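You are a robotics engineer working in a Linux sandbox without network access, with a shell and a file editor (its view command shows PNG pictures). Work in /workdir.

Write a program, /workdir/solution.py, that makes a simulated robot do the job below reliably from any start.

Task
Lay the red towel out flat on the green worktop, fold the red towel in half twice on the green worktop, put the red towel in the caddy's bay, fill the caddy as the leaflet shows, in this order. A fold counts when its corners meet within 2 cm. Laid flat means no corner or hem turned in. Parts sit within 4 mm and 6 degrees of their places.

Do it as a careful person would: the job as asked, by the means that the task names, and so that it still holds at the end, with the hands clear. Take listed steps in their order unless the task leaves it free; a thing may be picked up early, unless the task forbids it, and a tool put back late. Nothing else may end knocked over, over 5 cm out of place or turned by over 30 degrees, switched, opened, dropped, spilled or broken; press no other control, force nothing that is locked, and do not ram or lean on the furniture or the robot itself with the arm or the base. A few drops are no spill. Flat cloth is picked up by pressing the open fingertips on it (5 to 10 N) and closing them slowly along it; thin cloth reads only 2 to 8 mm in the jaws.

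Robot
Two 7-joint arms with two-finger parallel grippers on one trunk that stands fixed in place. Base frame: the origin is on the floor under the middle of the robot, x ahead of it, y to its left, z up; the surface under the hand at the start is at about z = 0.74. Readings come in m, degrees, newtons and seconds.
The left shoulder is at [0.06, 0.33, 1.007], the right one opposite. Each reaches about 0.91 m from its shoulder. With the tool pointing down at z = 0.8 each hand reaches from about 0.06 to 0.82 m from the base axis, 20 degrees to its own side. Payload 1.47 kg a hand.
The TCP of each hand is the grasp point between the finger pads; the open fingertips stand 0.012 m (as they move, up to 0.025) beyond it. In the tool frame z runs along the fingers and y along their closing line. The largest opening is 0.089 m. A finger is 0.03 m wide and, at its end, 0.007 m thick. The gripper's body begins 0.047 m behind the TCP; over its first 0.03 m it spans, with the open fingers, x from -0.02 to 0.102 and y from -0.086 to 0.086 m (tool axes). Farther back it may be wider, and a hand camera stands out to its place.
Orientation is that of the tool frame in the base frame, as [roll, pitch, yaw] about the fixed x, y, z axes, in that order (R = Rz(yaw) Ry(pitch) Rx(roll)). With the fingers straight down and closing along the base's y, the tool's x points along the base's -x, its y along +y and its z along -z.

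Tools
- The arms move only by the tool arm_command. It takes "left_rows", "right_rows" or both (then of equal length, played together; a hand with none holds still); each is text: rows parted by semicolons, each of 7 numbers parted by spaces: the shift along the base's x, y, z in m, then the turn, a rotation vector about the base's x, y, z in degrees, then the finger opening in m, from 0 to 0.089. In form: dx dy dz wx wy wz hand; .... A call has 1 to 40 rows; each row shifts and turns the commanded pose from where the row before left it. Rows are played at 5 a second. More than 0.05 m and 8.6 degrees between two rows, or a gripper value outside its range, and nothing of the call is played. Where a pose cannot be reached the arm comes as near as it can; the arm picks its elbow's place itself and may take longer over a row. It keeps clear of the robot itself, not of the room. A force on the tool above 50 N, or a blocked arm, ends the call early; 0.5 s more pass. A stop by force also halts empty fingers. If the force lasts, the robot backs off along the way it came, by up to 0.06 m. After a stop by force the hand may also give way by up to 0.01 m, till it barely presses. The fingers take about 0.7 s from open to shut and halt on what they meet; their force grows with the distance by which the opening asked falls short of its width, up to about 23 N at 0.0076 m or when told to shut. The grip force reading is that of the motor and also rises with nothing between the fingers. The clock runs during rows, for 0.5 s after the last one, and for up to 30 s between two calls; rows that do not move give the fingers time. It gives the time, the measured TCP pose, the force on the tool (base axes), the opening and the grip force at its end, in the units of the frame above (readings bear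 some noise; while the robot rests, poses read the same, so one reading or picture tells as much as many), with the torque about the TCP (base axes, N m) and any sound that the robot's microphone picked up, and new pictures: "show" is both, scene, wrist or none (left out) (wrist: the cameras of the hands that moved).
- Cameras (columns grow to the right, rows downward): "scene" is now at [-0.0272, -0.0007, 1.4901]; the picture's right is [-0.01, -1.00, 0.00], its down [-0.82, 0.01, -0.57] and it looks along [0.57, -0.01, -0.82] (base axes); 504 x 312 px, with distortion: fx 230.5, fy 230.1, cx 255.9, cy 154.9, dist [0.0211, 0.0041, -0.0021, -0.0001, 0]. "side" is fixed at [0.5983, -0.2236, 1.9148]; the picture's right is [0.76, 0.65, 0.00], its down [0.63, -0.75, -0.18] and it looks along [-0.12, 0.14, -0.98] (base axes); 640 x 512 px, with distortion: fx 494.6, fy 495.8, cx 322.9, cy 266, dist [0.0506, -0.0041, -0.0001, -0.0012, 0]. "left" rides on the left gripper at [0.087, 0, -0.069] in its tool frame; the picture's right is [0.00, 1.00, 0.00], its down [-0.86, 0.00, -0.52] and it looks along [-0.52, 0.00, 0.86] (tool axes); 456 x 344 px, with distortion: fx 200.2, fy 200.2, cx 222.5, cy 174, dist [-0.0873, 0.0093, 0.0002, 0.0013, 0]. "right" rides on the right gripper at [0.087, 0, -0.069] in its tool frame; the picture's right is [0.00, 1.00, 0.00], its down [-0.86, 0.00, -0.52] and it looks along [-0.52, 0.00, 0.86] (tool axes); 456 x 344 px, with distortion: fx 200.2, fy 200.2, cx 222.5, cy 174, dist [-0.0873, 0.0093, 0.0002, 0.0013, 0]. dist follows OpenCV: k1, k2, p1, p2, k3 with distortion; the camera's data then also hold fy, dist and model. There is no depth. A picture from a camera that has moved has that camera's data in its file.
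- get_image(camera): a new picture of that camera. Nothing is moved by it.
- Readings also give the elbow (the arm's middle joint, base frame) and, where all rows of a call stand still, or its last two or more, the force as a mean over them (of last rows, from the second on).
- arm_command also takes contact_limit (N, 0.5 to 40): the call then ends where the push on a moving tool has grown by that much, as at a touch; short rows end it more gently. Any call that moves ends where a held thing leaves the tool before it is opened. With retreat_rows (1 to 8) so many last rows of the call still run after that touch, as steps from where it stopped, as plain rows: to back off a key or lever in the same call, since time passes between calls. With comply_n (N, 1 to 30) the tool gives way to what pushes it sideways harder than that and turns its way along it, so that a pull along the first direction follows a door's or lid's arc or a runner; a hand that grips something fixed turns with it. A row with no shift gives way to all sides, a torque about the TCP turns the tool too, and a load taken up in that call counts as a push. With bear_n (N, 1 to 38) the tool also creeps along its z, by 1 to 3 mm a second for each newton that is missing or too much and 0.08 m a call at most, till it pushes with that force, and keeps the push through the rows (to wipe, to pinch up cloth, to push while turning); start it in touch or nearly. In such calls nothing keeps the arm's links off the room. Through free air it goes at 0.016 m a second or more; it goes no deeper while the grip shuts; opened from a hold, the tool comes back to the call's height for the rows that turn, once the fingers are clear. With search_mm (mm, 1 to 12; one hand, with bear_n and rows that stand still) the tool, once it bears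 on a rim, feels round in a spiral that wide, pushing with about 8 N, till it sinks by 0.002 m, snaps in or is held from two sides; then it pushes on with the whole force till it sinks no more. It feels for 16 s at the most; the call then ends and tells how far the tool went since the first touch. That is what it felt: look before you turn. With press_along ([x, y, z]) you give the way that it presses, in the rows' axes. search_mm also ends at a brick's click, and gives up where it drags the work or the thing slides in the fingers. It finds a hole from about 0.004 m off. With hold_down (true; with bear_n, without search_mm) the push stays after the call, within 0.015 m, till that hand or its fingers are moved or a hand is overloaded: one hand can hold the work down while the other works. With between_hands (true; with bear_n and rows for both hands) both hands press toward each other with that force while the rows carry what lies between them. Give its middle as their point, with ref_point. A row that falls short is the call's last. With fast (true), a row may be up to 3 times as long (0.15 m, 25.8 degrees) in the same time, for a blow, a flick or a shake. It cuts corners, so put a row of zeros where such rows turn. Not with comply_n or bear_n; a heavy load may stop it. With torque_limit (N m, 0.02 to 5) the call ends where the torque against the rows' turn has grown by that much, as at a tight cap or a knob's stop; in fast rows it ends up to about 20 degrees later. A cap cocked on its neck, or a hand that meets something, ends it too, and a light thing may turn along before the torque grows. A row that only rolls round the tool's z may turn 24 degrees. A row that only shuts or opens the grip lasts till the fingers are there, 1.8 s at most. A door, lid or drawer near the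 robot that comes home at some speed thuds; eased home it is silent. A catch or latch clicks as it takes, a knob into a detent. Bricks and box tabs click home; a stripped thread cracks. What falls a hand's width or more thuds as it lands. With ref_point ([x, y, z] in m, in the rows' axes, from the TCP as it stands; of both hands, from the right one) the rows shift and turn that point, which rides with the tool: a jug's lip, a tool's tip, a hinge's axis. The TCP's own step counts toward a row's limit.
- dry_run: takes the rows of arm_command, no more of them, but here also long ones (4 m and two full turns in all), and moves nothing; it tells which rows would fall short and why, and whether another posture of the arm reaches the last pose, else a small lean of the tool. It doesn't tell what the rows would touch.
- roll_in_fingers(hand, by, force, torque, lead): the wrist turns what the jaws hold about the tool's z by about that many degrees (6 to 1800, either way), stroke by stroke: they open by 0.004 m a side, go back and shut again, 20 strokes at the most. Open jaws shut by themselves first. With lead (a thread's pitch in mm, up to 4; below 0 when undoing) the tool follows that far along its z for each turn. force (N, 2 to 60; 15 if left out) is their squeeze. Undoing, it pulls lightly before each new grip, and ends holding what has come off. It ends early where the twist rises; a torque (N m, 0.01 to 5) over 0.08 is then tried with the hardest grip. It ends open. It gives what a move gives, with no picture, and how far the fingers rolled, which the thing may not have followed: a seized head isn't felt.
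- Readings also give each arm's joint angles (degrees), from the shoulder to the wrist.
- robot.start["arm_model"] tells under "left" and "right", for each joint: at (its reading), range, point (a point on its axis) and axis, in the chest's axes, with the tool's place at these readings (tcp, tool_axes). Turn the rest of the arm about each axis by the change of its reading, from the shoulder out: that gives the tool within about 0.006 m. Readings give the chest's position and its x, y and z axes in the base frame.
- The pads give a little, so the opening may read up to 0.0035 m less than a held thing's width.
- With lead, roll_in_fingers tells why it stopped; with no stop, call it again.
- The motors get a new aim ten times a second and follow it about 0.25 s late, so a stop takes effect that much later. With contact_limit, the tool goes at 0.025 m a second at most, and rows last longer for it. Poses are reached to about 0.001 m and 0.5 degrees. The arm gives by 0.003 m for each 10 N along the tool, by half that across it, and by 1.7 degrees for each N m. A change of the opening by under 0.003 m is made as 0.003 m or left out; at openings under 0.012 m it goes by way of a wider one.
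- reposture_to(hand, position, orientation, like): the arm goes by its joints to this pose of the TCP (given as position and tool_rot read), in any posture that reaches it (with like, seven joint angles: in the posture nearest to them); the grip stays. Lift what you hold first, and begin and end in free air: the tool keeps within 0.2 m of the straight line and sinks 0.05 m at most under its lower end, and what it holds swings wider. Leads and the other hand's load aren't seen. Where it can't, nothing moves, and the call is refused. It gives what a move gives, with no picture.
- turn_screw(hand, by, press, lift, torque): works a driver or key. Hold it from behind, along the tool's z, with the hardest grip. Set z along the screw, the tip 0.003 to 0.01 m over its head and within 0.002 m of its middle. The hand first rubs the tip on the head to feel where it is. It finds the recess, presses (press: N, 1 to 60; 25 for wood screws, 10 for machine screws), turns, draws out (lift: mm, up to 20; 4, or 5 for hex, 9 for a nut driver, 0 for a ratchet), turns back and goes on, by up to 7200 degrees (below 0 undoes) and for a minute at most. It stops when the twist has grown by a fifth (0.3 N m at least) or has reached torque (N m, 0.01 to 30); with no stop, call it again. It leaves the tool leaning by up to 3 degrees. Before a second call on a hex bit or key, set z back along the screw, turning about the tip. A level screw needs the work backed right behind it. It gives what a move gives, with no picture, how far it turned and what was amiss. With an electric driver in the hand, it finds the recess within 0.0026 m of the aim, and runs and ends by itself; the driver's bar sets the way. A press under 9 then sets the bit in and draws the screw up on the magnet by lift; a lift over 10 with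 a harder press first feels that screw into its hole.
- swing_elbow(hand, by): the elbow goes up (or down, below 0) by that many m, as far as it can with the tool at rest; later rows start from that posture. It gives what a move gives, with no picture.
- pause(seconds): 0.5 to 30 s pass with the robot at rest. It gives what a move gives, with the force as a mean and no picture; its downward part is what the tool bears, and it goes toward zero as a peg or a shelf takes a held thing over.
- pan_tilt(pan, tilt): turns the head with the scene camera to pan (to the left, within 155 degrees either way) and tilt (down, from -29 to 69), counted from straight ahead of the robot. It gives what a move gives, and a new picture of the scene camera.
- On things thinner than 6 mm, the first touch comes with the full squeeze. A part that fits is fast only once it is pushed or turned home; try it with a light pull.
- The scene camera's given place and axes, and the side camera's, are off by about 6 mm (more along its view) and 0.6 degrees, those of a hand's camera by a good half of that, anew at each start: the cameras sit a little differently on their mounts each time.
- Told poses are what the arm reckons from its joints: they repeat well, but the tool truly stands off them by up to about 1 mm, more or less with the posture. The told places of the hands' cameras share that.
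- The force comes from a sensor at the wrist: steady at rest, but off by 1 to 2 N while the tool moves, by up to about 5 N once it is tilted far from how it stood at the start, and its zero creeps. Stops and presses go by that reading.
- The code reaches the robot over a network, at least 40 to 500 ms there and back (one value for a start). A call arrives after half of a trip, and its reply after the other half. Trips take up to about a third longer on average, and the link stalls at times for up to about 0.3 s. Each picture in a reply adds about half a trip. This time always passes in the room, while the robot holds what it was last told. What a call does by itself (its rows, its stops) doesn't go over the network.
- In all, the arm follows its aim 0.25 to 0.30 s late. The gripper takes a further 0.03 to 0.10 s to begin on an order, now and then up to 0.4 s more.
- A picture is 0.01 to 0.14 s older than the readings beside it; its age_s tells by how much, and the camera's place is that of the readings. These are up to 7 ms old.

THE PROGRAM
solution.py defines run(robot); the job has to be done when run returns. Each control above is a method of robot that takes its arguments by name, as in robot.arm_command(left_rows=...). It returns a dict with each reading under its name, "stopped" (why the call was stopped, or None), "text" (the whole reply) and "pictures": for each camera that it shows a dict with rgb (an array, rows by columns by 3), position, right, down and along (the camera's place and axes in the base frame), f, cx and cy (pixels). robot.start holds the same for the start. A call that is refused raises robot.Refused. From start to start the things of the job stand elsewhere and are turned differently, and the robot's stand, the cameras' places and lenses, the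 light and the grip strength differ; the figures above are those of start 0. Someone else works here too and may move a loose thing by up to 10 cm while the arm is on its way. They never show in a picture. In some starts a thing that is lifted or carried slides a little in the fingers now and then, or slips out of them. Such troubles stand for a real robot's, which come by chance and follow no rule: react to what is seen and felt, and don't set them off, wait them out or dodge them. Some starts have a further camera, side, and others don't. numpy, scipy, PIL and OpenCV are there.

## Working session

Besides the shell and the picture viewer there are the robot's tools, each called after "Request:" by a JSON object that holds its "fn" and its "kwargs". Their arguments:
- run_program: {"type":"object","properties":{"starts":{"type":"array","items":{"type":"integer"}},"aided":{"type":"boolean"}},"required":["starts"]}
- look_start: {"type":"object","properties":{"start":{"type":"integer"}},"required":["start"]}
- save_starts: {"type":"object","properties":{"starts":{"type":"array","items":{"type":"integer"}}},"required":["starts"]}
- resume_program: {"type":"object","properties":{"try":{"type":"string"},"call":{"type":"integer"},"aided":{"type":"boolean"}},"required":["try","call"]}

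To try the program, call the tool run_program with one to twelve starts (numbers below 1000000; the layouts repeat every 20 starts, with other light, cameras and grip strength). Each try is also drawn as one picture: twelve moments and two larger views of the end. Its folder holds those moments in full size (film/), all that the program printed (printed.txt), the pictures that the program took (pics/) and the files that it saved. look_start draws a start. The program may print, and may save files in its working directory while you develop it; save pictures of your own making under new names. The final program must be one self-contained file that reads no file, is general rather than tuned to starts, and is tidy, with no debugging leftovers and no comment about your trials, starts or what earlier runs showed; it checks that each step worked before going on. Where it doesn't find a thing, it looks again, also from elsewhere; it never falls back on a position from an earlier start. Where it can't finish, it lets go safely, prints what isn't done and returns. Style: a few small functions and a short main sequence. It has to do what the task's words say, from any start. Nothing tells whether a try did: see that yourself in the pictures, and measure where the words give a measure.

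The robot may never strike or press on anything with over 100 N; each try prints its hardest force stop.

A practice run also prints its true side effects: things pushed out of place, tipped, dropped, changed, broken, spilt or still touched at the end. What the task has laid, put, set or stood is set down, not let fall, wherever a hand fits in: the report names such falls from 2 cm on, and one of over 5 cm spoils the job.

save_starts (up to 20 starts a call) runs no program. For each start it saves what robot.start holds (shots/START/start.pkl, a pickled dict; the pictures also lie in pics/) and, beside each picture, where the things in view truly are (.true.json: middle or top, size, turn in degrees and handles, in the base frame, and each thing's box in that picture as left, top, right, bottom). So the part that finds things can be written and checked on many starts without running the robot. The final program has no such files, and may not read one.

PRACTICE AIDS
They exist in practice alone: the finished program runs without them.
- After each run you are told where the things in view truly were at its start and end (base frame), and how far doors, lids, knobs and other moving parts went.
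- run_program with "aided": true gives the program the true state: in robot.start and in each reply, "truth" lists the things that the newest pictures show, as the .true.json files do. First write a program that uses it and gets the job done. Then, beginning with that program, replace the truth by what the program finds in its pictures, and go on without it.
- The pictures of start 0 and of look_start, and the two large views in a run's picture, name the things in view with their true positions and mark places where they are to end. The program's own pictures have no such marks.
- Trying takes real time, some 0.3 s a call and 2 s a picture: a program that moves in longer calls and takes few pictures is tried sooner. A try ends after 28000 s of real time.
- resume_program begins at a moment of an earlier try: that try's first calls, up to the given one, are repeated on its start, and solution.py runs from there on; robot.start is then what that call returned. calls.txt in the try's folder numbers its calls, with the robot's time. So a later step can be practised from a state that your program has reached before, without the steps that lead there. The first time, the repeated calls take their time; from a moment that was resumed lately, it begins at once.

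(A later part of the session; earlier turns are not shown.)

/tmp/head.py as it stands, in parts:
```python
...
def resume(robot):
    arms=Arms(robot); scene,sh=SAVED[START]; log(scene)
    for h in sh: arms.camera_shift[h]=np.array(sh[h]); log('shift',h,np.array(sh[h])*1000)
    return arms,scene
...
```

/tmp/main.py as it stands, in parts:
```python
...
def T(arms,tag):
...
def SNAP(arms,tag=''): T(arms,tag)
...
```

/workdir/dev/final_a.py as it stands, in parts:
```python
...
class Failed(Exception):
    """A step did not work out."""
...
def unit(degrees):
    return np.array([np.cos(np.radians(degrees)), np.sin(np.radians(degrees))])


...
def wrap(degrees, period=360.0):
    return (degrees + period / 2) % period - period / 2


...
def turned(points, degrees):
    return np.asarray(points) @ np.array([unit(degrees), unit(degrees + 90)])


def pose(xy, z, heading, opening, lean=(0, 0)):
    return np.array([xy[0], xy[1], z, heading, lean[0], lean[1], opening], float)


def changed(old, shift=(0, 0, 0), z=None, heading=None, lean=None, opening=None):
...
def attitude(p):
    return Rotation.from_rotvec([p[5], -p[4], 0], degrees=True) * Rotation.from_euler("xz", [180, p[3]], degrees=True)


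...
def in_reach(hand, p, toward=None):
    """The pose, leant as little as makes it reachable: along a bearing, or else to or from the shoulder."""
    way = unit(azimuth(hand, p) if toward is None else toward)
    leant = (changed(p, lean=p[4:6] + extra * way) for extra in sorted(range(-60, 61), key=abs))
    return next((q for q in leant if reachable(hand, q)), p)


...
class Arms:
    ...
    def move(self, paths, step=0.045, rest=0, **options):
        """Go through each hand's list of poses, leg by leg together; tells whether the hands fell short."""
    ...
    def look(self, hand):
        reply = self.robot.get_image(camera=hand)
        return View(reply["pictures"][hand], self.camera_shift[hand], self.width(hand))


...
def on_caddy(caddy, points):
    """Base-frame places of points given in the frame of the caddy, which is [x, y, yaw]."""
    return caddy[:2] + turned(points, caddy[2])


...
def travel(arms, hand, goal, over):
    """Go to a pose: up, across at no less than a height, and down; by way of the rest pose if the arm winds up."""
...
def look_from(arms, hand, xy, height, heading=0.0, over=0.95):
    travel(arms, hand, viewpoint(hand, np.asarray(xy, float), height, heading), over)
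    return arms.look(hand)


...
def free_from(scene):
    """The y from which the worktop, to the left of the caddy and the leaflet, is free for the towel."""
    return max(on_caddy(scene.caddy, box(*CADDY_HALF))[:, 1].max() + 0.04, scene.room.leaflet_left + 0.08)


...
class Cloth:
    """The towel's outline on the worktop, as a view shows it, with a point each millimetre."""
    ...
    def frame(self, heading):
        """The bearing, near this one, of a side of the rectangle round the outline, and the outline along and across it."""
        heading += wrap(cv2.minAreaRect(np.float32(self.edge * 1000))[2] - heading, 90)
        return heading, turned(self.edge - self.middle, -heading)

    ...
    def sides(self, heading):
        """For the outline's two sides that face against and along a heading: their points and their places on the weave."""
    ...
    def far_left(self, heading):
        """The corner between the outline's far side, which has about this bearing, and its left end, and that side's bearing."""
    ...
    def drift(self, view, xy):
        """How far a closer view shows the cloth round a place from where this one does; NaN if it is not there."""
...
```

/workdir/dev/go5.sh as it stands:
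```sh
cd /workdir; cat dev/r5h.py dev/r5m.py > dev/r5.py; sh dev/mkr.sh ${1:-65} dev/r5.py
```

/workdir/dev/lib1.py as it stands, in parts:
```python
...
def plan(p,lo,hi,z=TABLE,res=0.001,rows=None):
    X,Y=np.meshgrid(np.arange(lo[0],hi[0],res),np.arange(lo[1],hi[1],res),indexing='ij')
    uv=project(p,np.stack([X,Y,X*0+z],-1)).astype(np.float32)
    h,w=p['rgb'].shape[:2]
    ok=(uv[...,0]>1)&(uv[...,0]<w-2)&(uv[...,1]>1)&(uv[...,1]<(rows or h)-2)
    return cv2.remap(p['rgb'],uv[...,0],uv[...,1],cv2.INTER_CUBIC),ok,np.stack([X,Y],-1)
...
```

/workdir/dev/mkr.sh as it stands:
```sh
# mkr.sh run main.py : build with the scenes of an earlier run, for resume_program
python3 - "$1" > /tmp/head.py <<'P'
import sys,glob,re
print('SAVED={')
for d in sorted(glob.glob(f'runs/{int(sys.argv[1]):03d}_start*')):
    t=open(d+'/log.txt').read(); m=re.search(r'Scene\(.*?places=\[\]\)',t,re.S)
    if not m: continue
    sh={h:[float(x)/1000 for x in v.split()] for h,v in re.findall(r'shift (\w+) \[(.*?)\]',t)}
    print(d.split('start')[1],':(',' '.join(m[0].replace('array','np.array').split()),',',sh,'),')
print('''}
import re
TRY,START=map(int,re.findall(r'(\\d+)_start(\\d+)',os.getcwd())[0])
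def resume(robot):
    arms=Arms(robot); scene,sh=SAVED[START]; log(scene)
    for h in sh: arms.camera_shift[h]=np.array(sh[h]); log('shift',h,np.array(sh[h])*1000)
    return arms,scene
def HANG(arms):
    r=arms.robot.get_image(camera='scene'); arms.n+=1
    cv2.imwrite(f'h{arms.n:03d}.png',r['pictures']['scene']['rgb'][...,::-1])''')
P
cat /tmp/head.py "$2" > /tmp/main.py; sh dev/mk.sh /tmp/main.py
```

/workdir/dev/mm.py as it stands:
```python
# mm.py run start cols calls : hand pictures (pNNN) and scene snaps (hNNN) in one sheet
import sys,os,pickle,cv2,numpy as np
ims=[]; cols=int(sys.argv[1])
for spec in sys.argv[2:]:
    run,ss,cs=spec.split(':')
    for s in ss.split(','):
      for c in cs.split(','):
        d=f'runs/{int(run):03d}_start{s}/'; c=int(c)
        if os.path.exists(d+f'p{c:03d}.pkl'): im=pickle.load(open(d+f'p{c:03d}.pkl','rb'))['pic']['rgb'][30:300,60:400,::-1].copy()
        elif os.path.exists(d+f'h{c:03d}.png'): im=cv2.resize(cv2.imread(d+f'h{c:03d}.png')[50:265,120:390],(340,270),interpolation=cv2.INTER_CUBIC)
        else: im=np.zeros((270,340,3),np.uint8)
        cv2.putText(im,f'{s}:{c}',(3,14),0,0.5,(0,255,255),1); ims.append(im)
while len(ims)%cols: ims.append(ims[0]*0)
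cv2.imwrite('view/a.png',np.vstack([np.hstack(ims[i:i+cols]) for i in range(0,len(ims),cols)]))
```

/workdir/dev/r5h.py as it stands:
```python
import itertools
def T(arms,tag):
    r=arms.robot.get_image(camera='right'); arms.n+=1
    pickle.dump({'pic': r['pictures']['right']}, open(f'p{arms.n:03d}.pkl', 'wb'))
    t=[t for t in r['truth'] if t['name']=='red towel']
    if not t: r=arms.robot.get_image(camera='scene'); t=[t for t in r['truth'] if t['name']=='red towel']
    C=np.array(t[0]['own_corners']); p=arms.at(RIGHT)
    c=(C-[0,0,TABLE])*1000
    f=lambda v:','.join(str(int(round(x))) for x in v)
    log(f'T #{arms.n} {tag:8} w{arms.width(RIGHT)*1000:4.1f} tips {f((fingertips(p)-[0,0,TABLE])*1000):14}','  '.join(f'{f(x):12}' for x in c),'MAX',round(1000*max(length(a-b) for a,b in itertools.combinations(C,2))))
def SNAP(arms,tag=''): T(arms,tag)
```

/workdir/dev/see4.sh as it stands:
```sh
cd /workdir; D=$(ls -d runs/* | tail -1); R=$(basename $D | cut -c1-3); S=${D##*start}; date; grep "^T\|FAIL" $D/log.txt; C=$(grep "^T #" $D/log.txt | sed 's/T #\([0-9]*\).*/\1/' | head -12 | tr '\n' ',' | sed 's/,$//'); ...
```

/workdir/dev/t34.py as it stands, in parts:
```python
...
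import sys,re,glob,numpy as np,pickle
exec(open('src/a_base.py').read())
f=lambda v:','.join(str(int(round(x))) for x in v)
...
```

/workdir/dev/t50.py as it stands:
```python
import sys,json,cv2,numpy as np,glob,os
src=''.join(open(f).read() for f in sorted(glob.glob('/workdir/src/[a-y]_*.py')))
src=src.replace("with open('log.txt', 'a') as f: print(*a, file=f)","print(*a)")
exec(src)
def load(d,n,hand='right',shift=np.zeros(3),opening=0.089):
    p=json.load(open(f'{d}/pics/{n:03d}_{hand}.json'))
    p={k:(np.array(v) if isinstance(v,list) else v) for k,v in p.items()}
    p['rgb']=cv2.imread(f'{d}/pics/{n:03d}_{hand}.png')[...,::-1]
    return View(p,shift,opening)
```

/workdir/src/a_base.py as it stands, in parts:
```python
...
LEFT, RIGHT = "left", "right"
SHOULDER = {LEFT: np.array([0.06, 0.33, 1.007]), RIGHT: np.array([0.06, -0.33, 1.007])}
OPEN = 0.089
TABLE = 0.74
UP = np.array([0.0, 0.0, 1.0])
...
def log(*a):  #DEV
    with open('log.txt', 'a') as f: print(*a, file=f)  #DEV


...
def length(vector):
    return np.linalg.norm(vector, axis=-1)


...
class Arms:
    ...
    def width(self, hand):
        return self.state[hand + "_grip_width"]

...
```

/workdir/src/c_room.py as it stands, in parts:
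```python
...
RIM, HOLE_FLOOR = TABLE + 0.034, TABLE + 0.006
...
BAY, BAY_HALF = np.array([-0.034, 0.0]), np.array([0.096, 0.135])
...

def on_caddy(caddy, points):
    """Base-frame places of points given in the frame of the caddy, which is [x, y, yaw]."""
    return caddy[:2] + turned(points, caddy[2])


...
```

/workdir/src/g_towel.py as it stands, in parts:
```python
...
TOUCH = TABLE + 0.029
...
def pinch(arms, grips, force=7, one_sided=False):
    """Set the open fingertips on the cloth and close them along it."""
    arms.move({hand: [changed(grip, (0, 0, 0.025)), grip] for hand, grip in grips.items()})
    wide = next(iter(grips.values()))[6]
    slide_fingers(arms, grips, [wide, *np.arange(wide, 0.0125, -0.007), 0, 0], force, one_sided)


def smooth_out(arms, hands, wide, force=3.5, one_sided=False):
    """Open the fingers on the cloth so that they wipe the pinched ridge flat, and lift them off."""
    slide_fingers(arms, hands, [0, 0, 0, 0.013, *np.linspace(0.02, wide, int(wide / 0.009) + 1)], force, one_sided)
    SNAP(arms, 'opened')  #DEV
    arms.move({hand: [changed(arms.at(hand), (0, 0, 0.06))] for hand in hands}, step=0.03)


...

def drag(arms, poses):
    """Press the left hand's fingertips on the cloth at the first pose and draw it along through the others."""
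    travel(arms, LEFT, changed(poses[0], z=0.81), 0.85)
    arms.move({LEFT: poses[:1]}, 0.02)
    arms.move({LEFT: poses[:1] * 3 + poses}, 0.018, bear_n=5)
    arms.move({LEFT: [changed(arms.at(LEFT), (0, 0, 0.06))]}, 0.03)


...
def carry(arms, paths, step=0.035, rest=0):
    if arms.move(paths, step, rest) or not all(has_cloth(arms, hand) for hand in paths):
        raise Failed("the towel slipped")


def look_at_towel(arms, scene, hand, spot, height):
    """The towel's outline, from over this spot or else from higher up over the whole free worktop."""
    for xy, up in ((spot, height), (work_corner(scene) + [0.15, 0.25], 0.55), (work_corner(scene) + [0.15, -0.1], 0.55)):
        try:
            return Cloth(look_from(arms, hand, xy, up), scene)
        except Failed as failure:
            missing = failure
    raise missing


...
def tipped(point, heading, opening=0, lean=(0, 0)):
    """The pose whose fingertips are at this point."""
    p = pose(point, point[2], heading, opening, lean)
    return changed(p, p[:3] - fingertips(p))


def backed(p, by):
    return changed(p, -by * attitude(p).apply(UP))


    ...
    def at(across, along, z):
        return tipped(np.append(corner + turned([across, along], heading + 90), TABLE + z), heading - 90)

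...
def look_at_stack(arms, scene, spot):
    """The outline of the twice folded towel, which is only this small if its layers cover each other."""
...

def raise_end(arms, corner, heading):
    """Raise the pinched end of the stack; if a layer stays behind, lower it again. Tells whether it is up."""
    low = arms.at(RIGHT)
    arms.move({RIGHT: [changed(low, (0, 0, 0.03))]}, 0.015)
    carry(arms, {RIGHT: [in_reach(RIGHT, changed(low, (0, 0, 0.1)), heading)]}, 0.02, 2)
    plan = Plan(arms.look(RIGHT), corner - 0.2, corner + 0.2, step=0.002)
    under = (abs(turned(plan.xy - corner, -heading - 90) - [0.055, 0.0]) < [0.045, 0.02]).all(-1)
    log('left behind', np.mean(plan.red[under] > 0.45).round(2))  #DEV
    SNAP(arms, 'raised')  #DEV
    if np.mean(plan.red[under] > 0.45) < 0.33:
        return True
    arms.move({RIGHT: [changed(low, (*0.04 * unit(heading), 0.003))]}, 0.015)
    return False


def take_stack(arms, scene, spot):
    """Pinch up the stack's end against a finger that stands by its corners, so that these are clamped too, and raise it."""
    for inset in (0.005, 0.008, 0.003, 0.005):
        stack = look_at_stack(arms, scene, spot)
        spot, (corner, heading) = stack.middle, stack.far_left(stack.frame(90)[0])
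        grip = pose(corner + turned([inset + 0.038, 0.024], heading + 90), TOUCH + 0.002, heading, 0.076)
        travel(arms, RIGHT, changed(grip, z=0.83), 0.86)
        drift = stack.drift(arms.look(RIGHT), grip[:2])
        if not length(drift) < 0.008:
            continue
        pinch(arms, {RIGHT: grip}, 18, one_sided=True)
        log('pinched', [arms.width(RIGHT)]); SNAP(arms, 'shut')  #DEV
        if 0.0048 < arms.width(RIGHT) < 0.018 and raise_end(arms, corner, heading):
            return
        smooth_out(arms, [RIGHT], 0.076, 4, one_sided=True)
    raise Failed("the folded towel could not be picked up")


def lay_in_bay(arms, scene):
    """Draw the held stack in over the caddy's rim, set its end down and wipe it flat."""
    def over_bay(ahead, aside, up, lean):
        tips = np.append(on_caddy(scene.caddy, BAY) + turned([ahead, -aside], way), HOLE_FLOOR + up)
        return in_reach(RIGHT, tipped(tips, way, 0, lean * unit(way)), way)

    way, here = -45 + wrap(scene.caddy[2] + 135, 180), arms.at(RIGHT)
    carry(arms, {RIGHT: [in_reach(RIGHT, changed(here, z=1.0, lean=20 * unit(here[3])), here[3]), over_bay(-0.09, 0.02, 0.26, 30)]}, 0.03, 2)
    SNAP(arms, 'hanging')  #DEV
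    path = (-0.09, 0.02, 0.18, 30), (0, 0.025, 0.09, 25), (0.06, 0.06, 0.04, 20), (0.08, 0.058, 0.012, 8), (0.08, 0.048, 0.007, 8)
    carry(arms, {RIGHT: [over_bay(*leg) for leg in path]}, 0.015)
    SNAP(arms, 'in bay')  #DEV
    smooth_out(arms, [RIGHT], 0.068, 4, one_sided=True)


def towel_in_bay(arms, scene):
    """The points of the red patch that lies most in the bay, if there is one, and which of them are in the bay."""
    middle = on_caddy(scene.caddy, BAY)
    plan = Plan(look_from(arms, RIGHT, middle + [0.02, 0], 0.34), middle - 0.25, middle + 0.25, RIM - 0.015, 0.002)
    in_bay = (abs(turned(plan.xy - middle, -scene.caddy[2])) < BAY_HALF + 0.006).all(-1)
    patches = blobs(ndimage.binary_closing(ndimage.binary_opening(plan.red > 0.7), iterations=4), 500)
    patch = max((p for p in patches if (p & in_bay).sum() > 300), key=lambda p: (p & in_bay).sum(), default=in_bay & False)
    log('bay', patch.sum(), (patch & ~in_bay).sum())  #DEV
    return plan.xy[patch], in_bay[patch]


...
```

View /workdir/view/a.png

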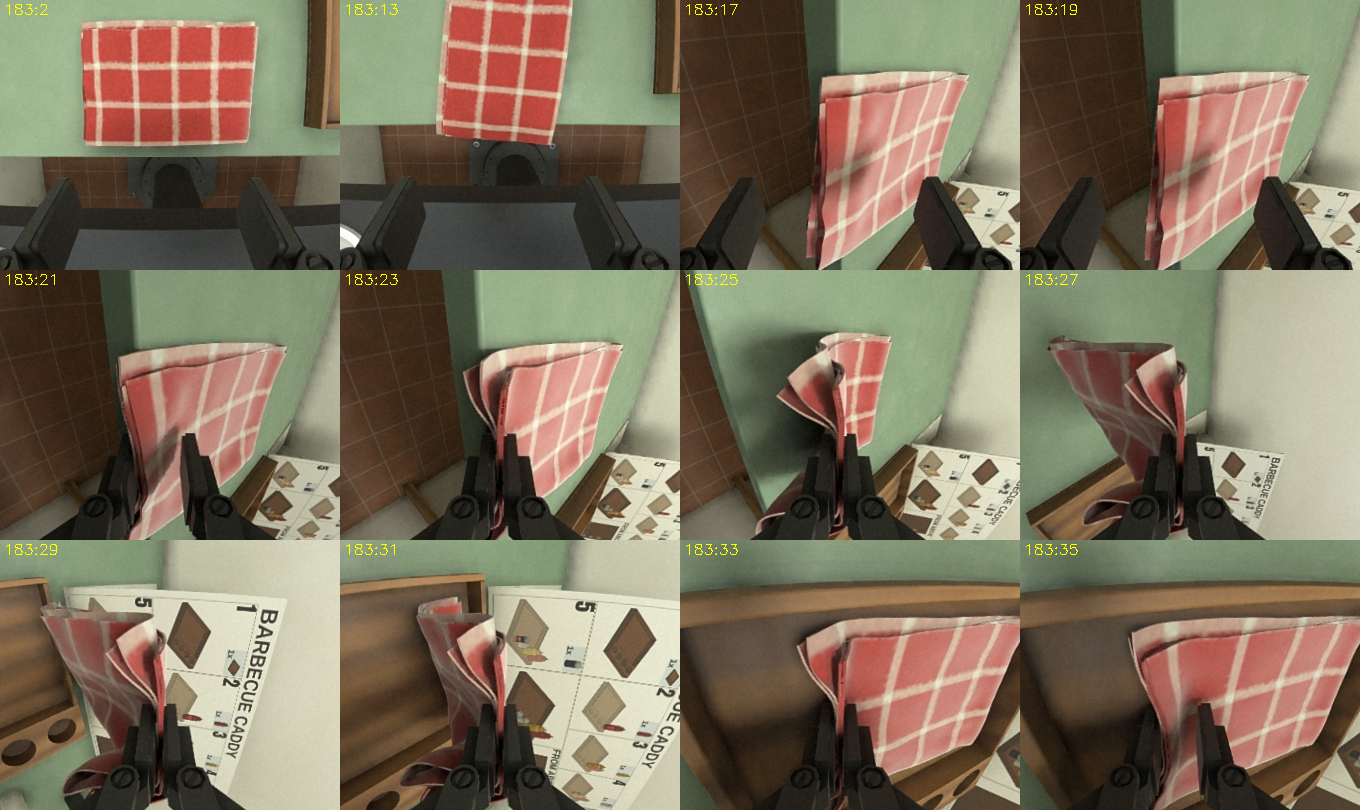

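```bash
cd /workdir; grep "^#" runs/070_start183/log.txt | cut -c1-330
```

```text
#1 look right [[447, 150, 744], [443, 149, 741], [438, 148, 745], [435, 151, 744]] 0.26
#3 t=240.1 (3.8) R [0.374 0.063 0.821] [0 0 0] F[0.0, -0.1, 0.6] w0.0756 j[ 20  21  32 120 -17  43  64] 
#4 t=241.6 (1.5) R [0.373 0.063 0.768] [0 0 0] F[0.2, -0.4, 0.3] w0.0756 j[ 23  28  29 120 -22  37  67] 
#5 t=245.5 (3.9) R [0.341 0.061 0.76 ] [90  0  0] F[0.6, -0.7, 5.0] w0.076 j[ 10  31  44 124 -36  38 -10] 
#6 t=247.1 (1.6) R [0.339 0.06  0.818] [90  0  0] F[0.2, -0.6, 0.4] w0.0756 j[  4  23  52 125 -27  44 -16] 
#7 t=251.7 (4.6) R [0.247 0.06  0.915] [ 0 20  0] F[-0.1, -0.6, 0.2] w0.0864 j[ -8 -33  76 137  20  46  55] 
#8 t=253.5 swing right [-0.142  0.072  0.252] [-0.035  0.027  0.294] None
#9 t=258.0 (4.5) R [ 0.329 -0.328  1.15 ] [0 0 0] F[-0.1, -0.8, 0.0] w0.0864 j[ 25 -39 -14 119  -9  99  12] 
#10 t=260.4 reposture right [0.1, -42.8, -0.1, 107.0, 0.0, 95.8, 0.1] None
#11 t=265.1 (4.7) R [0.247 0.061 0.915] [ 0 20  0] F[-0.2, -0.8, 0.0] w0.0868 j[ -8 -33  76 137  19  45  55] 
#12 look right [[262, 147, 741], [264, 143, 738], [263, 137, 743], [260, 135, 741]] 0.27
#14 t=268.1 swing right [-0.14   0.071  0.253] [-0.02   0.024  0.296] None
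#15 t=272.8 (4.7) R [0.245 0.085 0.81 ] [90 45  0] F[-0.2, -0.5, 0.2] w0.0864 j[ 44  19  40 134 -76  59  51] 
#16 t=274.3 (1.5) R [0.25  0.085 0.764] [90 45  0] F[0.0, -0.6, 0.3] w0.0864 j[ 46  27  37 132 -83  60  57]  right hand out of reach, approached as far as the arm can: row 3 (row 3: the arm would meet the robot's body; short by 0.003 m and
#18 t=276.0 (1.7) R [0.252 0.085 0.763] [90 45  0] F[-0.2, -0.7, 0.2] w0.0864 j[ 46  27  36 132 -84  60  57]  right hand out of reach, approached as far as the arm can: row 1 (row 1: the arm would meet the robot's body; short by 0.008 m and
#20 t=278.6 (2.6) R [0.264 0.085 0.765] [90 45  0] F[0.1, -0.6, 0.0] w0.0252 j[ 45  27  36 132 -84  59  56] 
#22 t=280.9 (2.3) R [0.261 0.086 0.764] [90 46  0] F[1.7, -0.9, 6.6] w0.0043 j[ 46  28  36 131 -85  60  58] 
#24 t=283.4 (2.5) R [0.289 0.085 0.841] [90 45  0] F[-0.2, -0.6, 0.0] w0.0043 j[ 40  14  38 133 -75  55  43] 
#26 t=287.0 (3.6) R [0.421 0.086 1.023] [90 46  0] F[-0.2, -0.3, -0.4] w0.0043 j[ 29   0  32 120 -56  49   5] 
#28 t=291.6 (4.6) R [ 0.56  -0.208  1.023] [93 45  2] F[-0.1, -0.5, -0.3] w0.0043 j[ 18 -15  -6 142 -42  11 -44] 
#30 t=295.0 (3.4) R [ 0.489 -0.212  0.914] [93 45  2] F[-0.1, -0.6, -0.3] w0.0043 j[   3  -12    5  148 -110    3   25] 
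#32 t=298.8 (3.8) R [ 0.382 -0.217  0.777] [93 25  1] F[0.5, -0.6, 3.6] w0.0043 j[   6    0    3  156 -116    3   32] 
#34 t=301.6 (2.8) R [ 0.382 -0.217  0.777] [93 25  1] F[0.1, -0.7, 0.1] w0.0205 j[   6    0    3  156 -115    3   32] 
#36 t=304.1 (2.5) R [ 0.34 -0.22  0.83] [93 25  1] F[-0.1, -0.4, -0.4] w0.0205 j[ 23 -29  -9 177 -54  11 -27] 
#38 t=309.2 (5.1) R [ 0.403 -0.238  0.985] [ 0 20  0] F[-0.3, -0.7, -0.2] w0.0889 j[ 19 -39  -1 154 -10  46  24] 
#39 look right [[364, -158, 750], [366, -161, 747], [366, -167, 751], [364, -168, 750]] 0.26
```

```bash
cd /workdir && cp src/g_towel.py dev/g_towel_068.py && python3 - <<'E'
p='src/g_towel.py'; s=open(p).read()
def rep(a,b,n=1):
    global s
    assert s.count(a)==n,(a,s.count(a))
    s=s.replace(a,b)
rep('''def drag(arms, poses):
    """Press the left hand's fingertips on the cloth at the first pose and draw it along through the others."""
    travel(arms, LEFT, changed(poses[0], z=0.81), 0.85)
    arms.move({LEFT: poses[:1]}, 0.02)
    arms.move({LEFT: poses[:1] * 3 + poses}, 0.018, bear_n=5)
    arms.move({LEFT: [changed(arms.at(LEFT), (0, 0, 0.06))]}, 0.03)
''','''def drag(arms, poses, hand=LEFT):
    """Press the fingertips on the cloth at the first pose and draw it along through the others."""
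    travel(arms, hand, changed(poses[0], z=0.81), 0.85)
    arms.move({hand: poses[:1]}, 0.02)
    arms.move({hand: poses[:1] * 3 + poses}, 0.018, bear_n=5)
    arms.move({hand: [changed(arms.at(hand), (0, 0, 0.06))]}, 0.03)
''')
rep('''def look_at_towel(arms, scene, hand, spot, height):''','''def look_at_towel(arms, scene, hand, spot, height, heading=0):''')
rep('''Cloth(look_from(arms, hand, xy, up), scene)''','''Cloth(look_from(arms, hand, xy, up, heading), scene)''')
open(p,'w').write(s)
E
cat > dev/r5m.py <<'E'
def front_edge(plan, room):
    """The x of the worktop's front edge."""
    near = plan.xy[:, 0, 0] < room.front + 0.028
    green = ((abs(plan.red) + abs(plan.blue) < 0.18) | ~plan.seen)[near][::-1].argmin(0)
    return plan.xy[near][-1, 0, 0] - plan.step * np.median(green[green > 8]) + 0.003

def slide_to_edge(arms, scene, stack, heading, overhang):
    for _ in range(4):
        heading, front = stack.frame(heading)[0], front_edge(stack.plan, scene.room)
        press = stack.sides(heading)[0][1].mean(0) - 0.135 * unit(heading)
        goal = np.array([front - overhang + 0.087, free_from(scene) + 0.13])
        log('T edge', front, heading, press*1000, goal*1000); SNAP(arms,'edge')
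        if abs(press[0] - goal[0]) < 0.006 and abs(heading) < 5:
            return np.array([front, press[1] + 0.025, TABLE])
        drag(arms, [pose(press, TOUCH, heading + 90, 0.076), pose(goal, TOUCH, 90 - 0.045 * heading, 0.076)], RIGHT)
        stack, heading = look_at_towel(arms, scene, RIGHT, goal + [0.02, 0], 0.27, 90), 0
    raise Failed("the folded towel could not be slid to the edge")

def scoop(edge,x,z,w,lean):
    way=np.array([np.sin(np.radians(lean)),0,-np.cos(np.radians(lean))]); up=np.array([-way[2],0,way[0]])
    return tipped(edge+[x,0,z]+up*w/2+way*2.7*(w-0.02)**2,90,w,(lean,0))

def dry(arms,poses):
    P=[arms.at(RIGHT)]+poses
    rows=[[*(b[:3] - a[:3]), *(attitude(b) * attitude(a).inv()).as_rotvec(degrees=True), b[6]] for a,b in zip(P,P[1:])]
    r=arms.robot.dry_run(right_rows=";".join(" ".join(f"{v:.5f}" for v in row) for row in rows))
    return r['text'].replace('\n',' | ')[:420]

def run(robot):
    arms,scene=resume(robot)
    stack=Cloth(arms.look(RIGHT),scene)
    edge=slide_to_edge(arms,scene,stack,-90,0.032)
    S=lambda x,z,w,lean=35: scoop(edge,x,z,w,lean)
    travel(arms,RIGHT,S(-0.04,0.03,0.045),0.86)
    for y in (0.08,0.16):
      for lean in (45,35,25):
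        e=np.array([0.18,y,TABLE])
        log('D close',y,lean,dry(arms,[scoop(e,-0.002,z,0.03,lean) for z in (0.03,0.005,0,-0.004,-0.008)]))
        e=np.array([0.23,y,TABLE])
        log('D 23',y,lean,dry(arms,[scoop(e,x,z,0.045,lean) for x,z in ((-0.035,0.03),(-0.035,-0.005),(-0.03,-0.012),(-0.025,-0.018),(-0.005,-0.018))]))
    arms.move({RIGHT:[S(-0.032,-0.018,0.045)]},0.015); T(arms,'outside')
    arms.move({RIGHT:[S(-0.015,-0.018,0.045),S(-0.005,-0.008,0.04)]},0.008); T(arms,'under')
    arms.move({RIGHT:[S(-0.004,-0.002,0.025),S(-0.003,0.001,0.013),changed(S(-0.003,0.001,0.006),opening=0)]},0.012,2); T(arms,'shut')
    here=arms.at(RIGHT)
    carry(arms,{RIGHT:[changed(here,(0.03,0,0.08))]},0.02); T(arms,'raised')
    way=-45+wrap(scene.caddy[2]+135,180)
    def over_bay(ahead,up,lean,opening=0):
        tips=np.append(on_caddy(scene.caddy,BAY)+turned([ahead,0.022],way),HOLE_FLOOR+up)
        return in_reach(RIGHT,tipped(tips,way+90,opening,lean*unit(way)),way)
    carry(arms,{RIGHT:[changed(here,(0.16,0,0.26)),over_bay(0.11,0.26,35)]},0.025,2); T(arms,'hanging')
    carry(arms,{RIGHT:[over_bay(0.11,0.2,35),over_bay(0.04,0.145,35),over_bay(-0.04,0.055,25),over_bay(-0.07,0.006,8)]},0.015); T(arms,'in bay')
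    here=arms.at(RIGHT)
    arms.move({RIGHT:[changed(here,-0.005*unit(way),opening=0.02)]},rest=2); T(arms,'open')
    arms.move({RIGHT:[changed(here,(*(-0.025*unit(way)),0.015),opening=0.02),changed(here,(*(-0.045*unit(way)),0.06),opening=0.02)]},0.012); T(arms,'clear')
    towel_in_bay(arms,scene); T(arms,'end')
E
sh dev/go5.sh
```

```text
1529 solution.py
```

Request:
{"fn": "resume_program", "kwargs": {"try": "065_start183", "call": 96, "aided": true}}

```text
start 183: the program ran to its end; ended at 293 s after 41 calls; force stops 0; side effects: none; picture: runs/071_start183/film.png
truly, at the start (base frame, m): red towel middle [0.557, 0.456, 0.757], its own corners [[0.528, 0.535, 0.741], [0.451, 0.417, 0.741], [0.555, 0.313, 0.741], [0.725, 0.423, 0.741]], 34% lying open; green worktop top [0.56, 0.0, 0.74], turned 90.0 degrees; caddy's bay top [0.465, -0.241, 0.746], turned -87.0 degrees; barbecue caddy middle [0.466, -0.275, 0.757], turned -87.0 degrees; ketchup bottle middle [0.433, -0.594, 0.818], turned 78.0 degrees; mustard bottle middle [0.336, -0.513, 0.818], turned -176.0 degrees; salt pot middle [0.457, -0.489, 0.781], turned -4.0 degrees; pepper pot middle [0.558, -0.584, 0.781], turned 102.0 degrees; leaflet middle [0.729, -0.355, 0.873], turned -89.0 degrees
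truly, at the end (base frame, m): red towel middle [0.43, -0.23, 0.751], its own corners [[0.329, -0.174, 0.776], [0.327, -0.175, 0.759], [0.327, -0.181, 0.779], [0.327, -0.184, 0.777]], 26% lying open; green worktop top [0.56, 0.0, 0.74], turned 90.0 degrees; caddy's bay top [0.465, -0.241, 0.746], turned -87.0 degrees; barbecue caddy middle [0.466, -0.275, 0.757], turned -87.0 degrees; ketchup bottle middle [0.433, -0.594, 0.818], turned 78.0 degrees; mustard bottle middle [0.336, -0.513, 0.818], turned -176.0 degrees; salt pot middle [0.457, -0.489, 0.781], turned -4.0 degrees; pepper pot middle [0.558, -0.584, 0.781], turned 102.0 degrees; leaflet middle [0.729, -0.355, 0.873], turned -89.0 degrees
```

```bash
cd /workdir && bash dev/see4.sh; grep "^D" $(ls -d runs/* | tail -1)/log.txt
```

```text
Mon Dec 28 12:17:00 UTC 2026
T edge 0.2780000000000002 -90.0 [369.878  67.93 ] [333.  60.]
T #2 edge     w88.9 tips 300,52,151     447,150,4     443,149,1     438,148,5     435,151,4    MAX 12
T edge 0.2770000000000002 2.040895700454712 [334.115  61.37 ] [332.  60.]
T #9 edge     w88.9 tips 353,-11,152    252,136,-7    255,132,-10   254,126,-4    252,124,-6   MAX 12
T #12 outside  w44.3 tips 264,85,-7      252,136,-7    255,132,-10   254,126,-3    252,124,-5   MAX 12
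T #14 under    w38.5 tips 289,87,3       269,135,-1    270,130,-4    264,127,14    265,124,7    MAX 19
T #16 shut     w11.5 tips 277,86,2       249,127,9     272,123,1     251,124,25    255,119,14   MAX 32
T #18 raised   w11.5 tips 307,86,82      284,127,86    295,115,68    281,123,103   285,117,92   MAX 39
T #20 hanging  w11.5 tips 576,-211,267   552,-170,271  563,-182,253  548,-175,288  553,-181,277 MAX 39
T #22 in bay   w11.5 tips 397,-219,12    378,-181,25   382,-188,11   382,-184,46   381,-190,32  MAX 35
T #24 open     w19.4 tips 392,-220,12    372,-181,22   379,-189,7    374,-186,51   373,-191,33  MAX 44
T #26 clear    w19.4 tips 352,-222,72    329,-174,36   327,-175,19   327,-181,39   327,-184,37  MAX 21
T #29 end      w88.6 tips 411,-238,222   329,-174,36   327,-175,19   327,-181,39   327,-184,37  MAX 21
D close 0.08 45 right hand would fall short: row 2, 3, 4, 5 (row 2: the arm would meet the robot's body; short by 0.008 m and 0.0 degrees; no clear posture reaches the last pose from here)
D 23 0.08 45 right hand would fall short: row 4, 5 (row 4: the arm would meet the robot's body; short by 0.009 m and 0.0 degrees; no clear posture reaches the last pose from here; it does with the tool turned by [0.0, 15.0, 0.0] degrees about the base axes)
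D close 0.08 35 right hand would fall short: row 2, 3, 4, 5 (row 2: the arm would meet the robot's body; short by 0.004 m and 0.0 degrees; no clear posture reaches the last pose from here)
D 23 0.08 35 every row is in reach
D close 0.08 25 right hand would fall short: row 3, 4, 5 (row 3: the arm would meet the robot's body; short by 0.005 m and 0.0 degrees; no clear posture reaches the last pose from here)
D 23 0.08 25 every row is in reach
D close 0.16 45 right hand would fall short: row 2, 3, 4, 5 (row 2: the arm would meet the robot's body; short by 0.008 m and 0.0 degrees; no clear posture reaches the last pose from here)
D 23 0.16 45 right hand would fall short: row 4, 5 (row 4: the arm would meet the robot's body; short by 0.009 m and 0.0 degrees; no clear posture reaches the last pose from here; it does with the tool turned by [0.0, 15.0, 0.0] degrees about the base axes)
D close 0.16 35 right hand would fall short: row 2, 3, 4, 5 (row 2: the arm would meet the robot's body; short by 0.004 m and 0.0 degrees; no clear posture reaches the last pose from here)
D 23 0.16 35 every row is in reach
D close 0.16 25 right hand would fall short: row 3, 4, 5 (row 3: the arm would meet the robot's body; short by 0.005 m and 0.0 degrees; no clear posture reaches the last pose from here)
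D 23 0.16 25 every row is in reach
```

View /workdir/view/a.png

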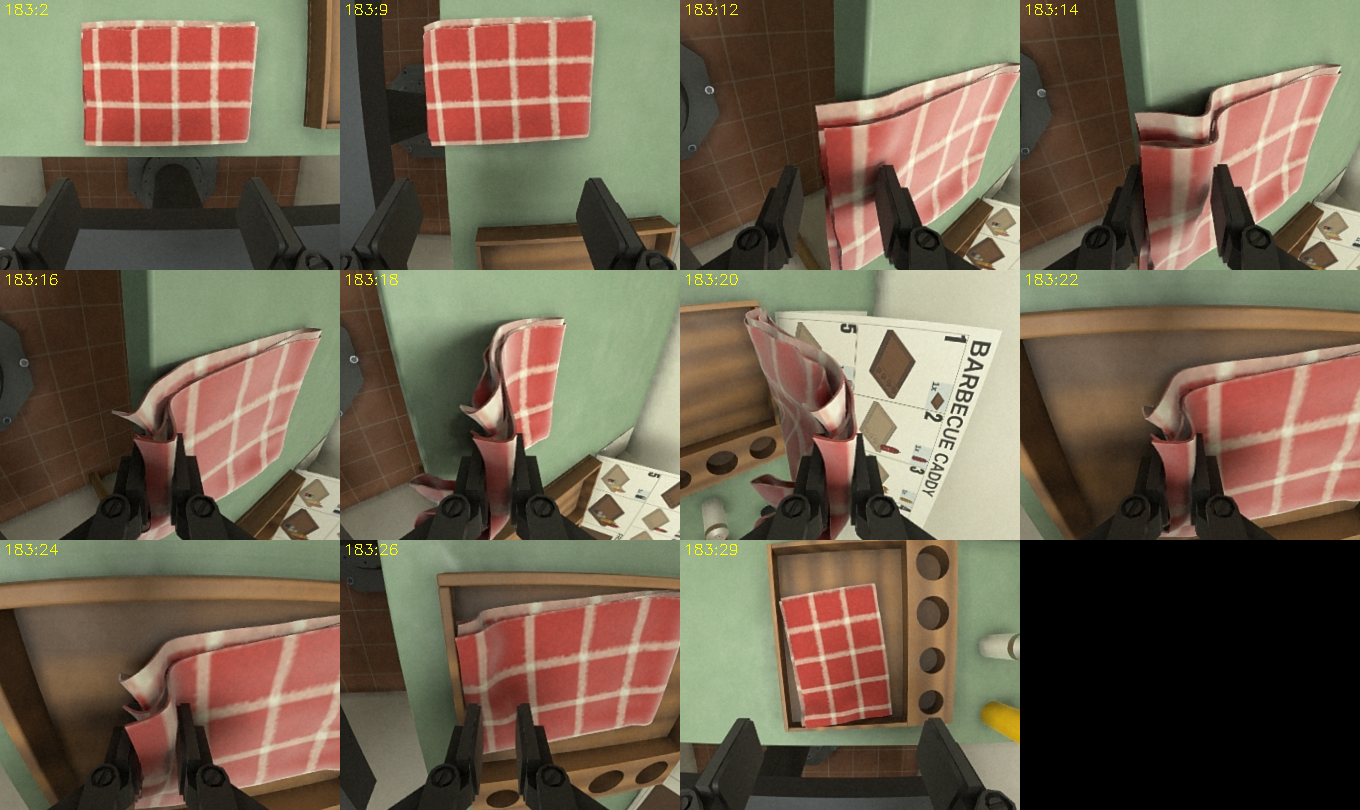

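```bash
cd /workdir && python3 - <<'E'
p='src/g_towel.py'; s=open(p).read()
def rep(a,b,n=1):
    global s
    assert s.count(a)==n,(a,s.count(a))
    s=s.replace(a,b)
a=s.index('def raise_end('); b=s.index('def towel_in_bay(')
s=s[:a]+'''def over_bay(scene, ahead, aside, up, lean, turn):
    """The pose for the fingertips over the bay, counted along its length, away from the robot, and to the left of that."""
    way = -45 + wrap(scene.caddy[2] + 135, 180)
    tips = np.append(on_caddy(scene.caddy, BAY) + turned([ahead, aside], way), HOLE_FLOOR + up)
    return in_reach(RIGHT, tipped(tips, way + turn, 0, lean * unit(way)), way)


def slide_to_edge(arms, scene, stack, overhang):
    """Turn and slide the stack till its open end sticks out over the worktop's front edge; gives the point on the edge for the grip."""
    heading = -90
    ends = stack.sides(heading)[0]
    reach = length(ends[1].mean(0) - ends[0].mean(0)) - 0.135
    for _ in range(4):
        heading, front = stack.frame(heading)[0], front_edge(stack.plan, scene.room)
        press = stack.sides(heading)[0][1].mean(0) - 0.135 * unit(heading)
        goal = np.array([front - overhang + reach, free_from(scene) + 0.13])
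        log('T edge', round(front, 4), round(heading, 1), press * 1000, goal * 1000, round(reach * 1000)); SNAP(arms, 'edge')  #DEV
        if abs(press[0] - goal[0]) < 0.004 and abs(heading) < 5:
            return np.array([front, press[1] + 0.025, TABLE])
        drag(arms, [pose(press, TOUCH, heading + 90, 0.076), pose(goal, TOUCH, 90 - 0.03 * heading, 0.076)], RIGHT)
        stack, heading = look_at_towel(arms, scene, RIGHT, goal + [0.02, 0], 0.27, 90), 0
    raise Failed("the folded towel could not be slid to the worktop's edge")


def take_by_faces(arms, edge):
    """Pass a finger under the end that sticks out over this point, raise it and clamp it; tells whether all layers are caught."""
    def jaws(ahead, up, opening):
        lower = tipped(edge + [ahead, 0, up], 90, opening, (35, 0))
        return changed(lower, attitude(lower).apply([0, opening / 2, 0]))

    travel(arms, RIGHT, jaws(-0.05, 0.03, 0.05), 0.86)
    arms.move({RIGHT: [jaws(-0.01, -0.024, 0.05)]}, 0.012)
    SNAP(arms, 'under')  #DEV
    arms.move({RIGHT: [jaws(-0.008, -0.008, 0.04), jaws(-0.003, 0, 0.02), jaws(-0.002, 0.003, 0.013), jaws(0, 0.005, 0)]}, 0.008, 2)
    log('pinched', [arms.width(RIGHT)]); SNAP(arms, 'shut')  #DEV
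    if 0.0037 < arms.width(RIGHT) < 0.016:
        return True
    arms.move({RIGHT: [jaws(-0.003, 0, 0.03), jaws(-0.01, -0.02, 0.05), jaws(-0.05, 0.03, 0.05)]}, 0.008)
    return False


def stow_from_edge(arms, scene, stack):
    """Take the stack's open end at the worktop's edge and lay it in the bay, from the far end toward the robot."""
    edge = slide_to_edge(arms, scene, stack, 0.023)
    if not take_by_faces(arms, edge):
        raise Failed("the folded towel could not be picked up")
    here = arms.at(RIGHT)
    carry(arms, {RIGHT: [changed(here, (0.03, 0, 0.08)), changed(here, (0.14, 0, 0.26)), over_bay(scene, 0.11, 0.025, 0.26, 35, 90)]}, 0.025, 2)
    SNAP(arms, 'hanging')  #DEV
    path = (0.11, 0.205, 35), (0.04, 0.15, 35), (-0.04, 0.06, 30), (-0.072, 0.008, 25)
    carry(arms, {RIGHT: [over_bay(scene, ahead, 0.025, up, lean, 90) for ahead, up, lean in path]}, 0.015)
    SNAP(arms, 'in bay')  #DEV
    loose = changed(arms.at(RIGHT), opening=0.02)
    arms.move({RIGHT: [loose]}, rest=2)
    arms.move({RIGHT: [changed(backed(loose, 0.06), -0.012 * unit(loose[3] - 90))]}, 0.012)
    SNAP(arms, 'opened')  #DEV


'''+s[a:b]+s[b:]
rep('''def lay_in_bay(arms, scene):
    """Draw the held stack in over the caddy's rim, set its end down and wipe it flat."""
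    def over_bay(ahead, aside, up, lean):
        tips = np.append(on_caddy(scene.caddy, BAY) + turned([ahead, -aside], way), HOLE_FLOOR + up)
        return in_reach(RIGHT, tipped(tips, way, 0, lean * unit(way)), way)

    way, here = -45 + wrap(scene.caddy[2] + 135, 180), arms.at(RIGHT)
    carry(arms, {RIGHT: [in_reach(RIGHT, changed(here, z=1.0, lean=20 * unit(here[3])), here[3]), over_bay(-0.09, 0.02, 0.26, 30)]}, 0.03, 2)
    SNAP(arms, 'hanging')  #DEV
    path = (-0.09, 0.02, 0.18, 30), (0, 0.025, 0.09, 25), (0.06, 0.06, 0.04, 20), (0.08, 0.058, 0.012, 8), (0.08, 0.048, 0.007, 8)
    carry(arms, {RIGHT: [over_bay(*leg) for leg in path]}, 0.015)
''','''def stow_by_pinch(arms, scene, stack):
    """Pinch up the stack's open end, lay it in the bay from the near end on, and wipe the ridge flat."""
    pinch_stack(arms, scene, stack)
    here = arms.at(RIGHT)
    carry(arms, {RIGHT: [in_reach(RIGHT, changed(here, z=1.0, lean=20 * unit(here[3])), here[3]), over_bay(scene, -0.09, -0.02, 0.26, 30, 0)]}, 0.03, 2)
    SNAP(arms, 'hanging')  #DEV
    path = (-0.09, -0.02, 0.18, 30), (0, -0.025, 0.09, 25), (0.06, -0.06, 0.04, 20), (0.08, -0.058, 0.012, 8), (0.08, -0.048, 0.007, 8)
    carry(arms, {RIGHT: [over_bay(scene, *leg, 0) for leg in path]}, 0.015)
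''')
rep('''def take_stack(arms, scene, spot):''','''def pinch_stack(arms, scene, stack):''')
rep('''        stack = look_at_stack(arms, scene, spot)
        spot, (corner, heading) = stack.middle, stack.far_left(stack.frame(90)[0])
''','''        corner, heading = stack.far_left(stack.frame(90)[0])
''')
rep('''        drift = stack.drift(arms.look(RIGHT), grip[:2])
        if not length(drift) < 0.008:
            continue
        pinch(arms, {RIGHT: grip}, 18, one_sided=True)
        log('pinched', [arms.width(RIGHT)]); SNAP(arms, 'shut')  #DEV
        if 0.0048 < arms.width(RIGHT) < 0.018 and raise_end(arms, corner, heading):
            return
        smooth_out(arms, [RIGHT], 0.076, 4, one_sided=True)
''','''        if length(stack.drift(arms.look(RIGHT), grip[:2])) < 0.008:
            pinch(arms, {RIGHT: grip}, 18, one_sided=True)
            log('pinched', [arms.width(RIGHT)]); SNAP(arms, 'shut')  #DEV
            if 0.0048 < arms.width(RIGHT) < 0.018 and raise_end(arms, corner, heading):
                return
            smooth_out(arms, [RIGHT], 0.076, 4, one_sided=True)
        stack = look_at_stack(arms, scene, stack.middle)
''')
rep('''    take_stack(arms, scene, spot)
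    lay_in_bay(arms, scene)
''','''    room_at_edge = scene.room.front - STAND_FRONT > 0.04
    (stow_from_edge if room_at_edge else stow_by_pinch)(arms, scene, look_at_stack(arms, scene, spot))
''')
open(p,'w').write(s)

p='src/a_base.py'; s=open(p).read()
rep('OPEN = 0.089\n','STAND_FRONT = 0.16\nOPEN = 0.089\n')
open(p,'w').write(s)

p='src/c_room.py'; s=open(p).read()
rep('''def on_caddy(''','''def front_edge(plan, room):
    """The x of the worktop's front edge, from a close view of it."""
    near = plan.xy[:, 0, 0] < room.front + 0.028
    green_run = ((abs(plan.red) + abs(plan.blue) < 0.18) | ~plan.seen)[near][::-1].argmin(0)
    return plan.xy[near][-1, 0, 0] - plan.step * np.median(green_run[green_run > 8]) + 0.003


def on_caddy(''')
open(p,'w').write(s)
E
cat > dev/r5m.py <<'E'
def run(robot):
    arms,scene=resume(robot)
    stow_from_edge(arms,scene,Cloth(arms.look(RIGHT),scene))
    towel_in_bay(arms,scene); T(arms,'end')
E
sh dev/go5.sh; python3 - <<'E'
exec(open('/workdir/dev/t50.py').read())
p=pose((0,0),0,90,0.05,(35,0)); print(attitude(p).apply([0,1,0]),attitude(p).apply([0,0,1]))
E
```

```text
1539 solution.py
[ 0.819 -0.     0.574] [ 0.574  0.    -0.819]
```

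Request:
{"fn": "resume_program", "kwargs": {"try": "065_start183", "call": 96, "aided": true}}

```text
start 183: the program ran to its end; ended at 302 s after 28 calls; force stops 0; side effects: none; picture: runs/072_start183/film.png
truly, at the start (base frame, m): red towel middle [0.557, 0.456, 0.757], its own corners [[0.528, 0.535, 0.741], [0.451, 0.417, 0.741], [0.555, 0.313, 0.741], [0.725, 0.423, 0.741]], 34% lying open; green worktop top [0.56, 0.0, 0.74], turned 90.0 degrees; caddy's bay top [0.465, -0.241, 0.746], turned -87.0 degrees; barbecue caddy middle [0.466, -0.275, 0.757], turned -87.0 degrees; ketchup bottle middle [0.433, -0.594, 0.818], turned 78.0 degrees; mustard bottle middle [0.336, -0.513, 0.818], turned -176.0 degrees; salt pot middle [0.457, -0.489, 0.781], turned -4.0 degrees; pepper pot middle [0.558, -0.584, 0.781], turned 102.0 degrees; leaflet middle [0.729, -0.355, 0.873], turned -89.0 degrees
truly, at the end (base frame, m): red towel middle [0.476, -0.232, 0.749], its own corners [[0.364, -0.168, 0.749], [0.367, -0.171, 0.747], [0.366, -0.176, 0.751], [0.364, -0.178, 0.751]], 27% lying open; green worktop top [0.56, 0.0, 0.74], turned 90.0 degrees; caddy's bay top [0.465, -0.241, 0.746], turned -87.0 degrees; barbecue caddy middle [0.466, -0.275, 0.757], turned -87.0 degrees; ketchup bottle middle [0.433, -0.594, 0.818], turned 78.0 degrees; mustard bottle middle [0.336, -0.513, 0.818], turned -176.0 degrees; salt pot middle [0.457, -0.489, 0.781], turned -4.0 degrees; pepper pot middle [0.558, -0.584, 0.781], turned 102.0 degrees; leaflet middle [0.729, -0.355, 0.873], turned -89.0 degrees
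```

```bash
cd /workdir && bash dev/see4.sh; grep "^#" $(ls -d runs/* | tail -1)/log.txt | cut -c1-260
```

```text
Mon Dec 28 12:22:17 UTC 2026
T edge 0.278 -90.0 [369.878  67.93 ] [340.182  60.   ] 85
T #2 edge     w88.9 tips 300,52,151     447,150,4     443,149,1     438,148,5     435,151,4    MAX 12
T edge 0.277 0.0 [339.567  61.317] [339.182  60.   ] 85
T #9 edge     w88.9 tips 360,-11,151    258,137,-2    261,133,-5    260,127,2     257,125,0    MAX 12
T #16 under    w49.7 tips 287,87,-10     258,137,-2    260,133,-5    260,127,2     257,125,0    MAX 12
T #18 shut     w 4.3 tips 279,87,8       257,135,20    256,130,13    264,129,29    263,127,28   MAX 18
T #20 hanging  w 4.3 tips 575,-209,262   549,-162,272  550,-166,268  556,-168,281  555,-170,280 MAX 14
T #22 in bay   w 4.3 tips 397,-217,16    374,-169,31   373,-174,25   383,-175,39   381,-178,38  MAX 17
T #25 opened   w20.5 tips 357,-219,67    364,-168,9    367,-171,7    366,-176,11   364,-178,11  MAX 10
T #28 end      w88.9 tips 411,-237,221   364,-168,9    367,-171,7    366,-176,11   364,-178,11  MAX 10
#1 look right [[447, 150, 744], [443, 149, 741], [438, 148, 745], [435, 151, 744]] 0.26
#3 t=240.7 (4.4) R [0.37  0.067 0.81 ] [0 0 0] F[-0.3, -0.2, 0.4] w0.0756 j[ 21  22  32 120 -18  42  64] 
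#4 t=242.2 (1.5) R [0.37  0.069 0.769] [0 0 0] F[-0.1, -0.2, 0.4] w0.0756 j[ 24  28  29 120 -22  37  68] 
#5 t=246.5 (4.3) R [0.341 0.06  0.76 ] [92  0  0] F[1.4, -0.4, 5.8] w0.076 j[  9  32  45 124 -37  38 -12] 
#6 t=248.1 (1.6) R [0.34  0.059 0.818] [92  0  0] F[-0.2, -0.5, 0.6] w0.0756 j[  3  24  53 124 -28  44 -18] 
#7 t=250.3 (2.2) R [ 0.36  -0.02   0.915] [90  0 20] F[0.1, -0.3, 0.3] w0.0889 j[ -8 -16  47 141  40  44 -79] 
#8 look right [[258, 137, 738], [261, 133, 735], [260, 127, 742], [257, 125, 740]] 0.28
#10 t=255.5 (5.2) R [0.233 0.086 0.805] [90 35  0] F[-0.3, -0.3, 0.4] w0.05 j[-24 -45 108 140  17  24 -16] 
#11 t=257.7 swing right [-0.177  0.135  0.198] [-0.033  0.12   0.27 ] None
#12 t=262.0 (4.3) R [ 0.33 -0.33  1.15] [90  0  0] F[-0.1, -0.3, 0.0] w0.0886 j[-76  73 148 113 -41 129 -26] 
#13 t=266.0 reposture right [0.2, -42.8, 0.1, 107.1, -0.2, 95.7, 0.1] None
#14 t=272.1 (6.1) R [0.234 0.086 0.805] [90 35  0] F[-0.1, -1.0, -0.1] w0.0497 j[-37 -27 115 139 -25  26  15] 
#15 t=274.2 (2.1) R [0.273 0.087 0.751] [90 35  0] F[-0.2, -0.4, 0.3] w0.0497 j[-52 -37 126 137 -21  14  12] 
#17 t=277.0 (2.8) R [0.265 0.087 0.769] [90 35  0] F[1.8, -1.5, 7.2] w0.0043 j[-47 -34 122 138 -22  18  12] 
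#19 t=284.3 (7.3) R [ 0.561 -0.209  1.022] [93 35  2] F[-0.1, -0.6, -0.2] w0.0043 j[ -5 -14  19 136  -6  23 -73] 
#21 t=290.8 (6.5) R [ 0.387 -0.217  0.779] [93 25  1] F[0.7, -0.4, 6.4] w0.0043 j[   1    0    8  156 -114    3   30] 
#23 t=293.8 (3.0) R [ 0.386 -0.217  0.78 ] [93 25  1] F[0.1, -0.4, 0.0] w0.0205 j[   1    0    8  156 -114    3   30] 
#24 t=295.9 (2.1) R [ 0.347 -0.22   0.83 ] [93 25  1] F[-0.2, -0.6, 0.1] w0.0205 j[ 20 -27  -7 176 -52  10 -29] 
#26 t=300.9 (5.0) R [ 0.402 -0.237  0.985] [ 0 20  0] F[-0.3, -0.8, 0.0] w0.0889 j[ 18 -38   0 154  -8  46  23] 
#27 look right [[364, -168, 749], [367, -171, 747], [366, -176, 751], [364, -178, 751]] 0.27
```

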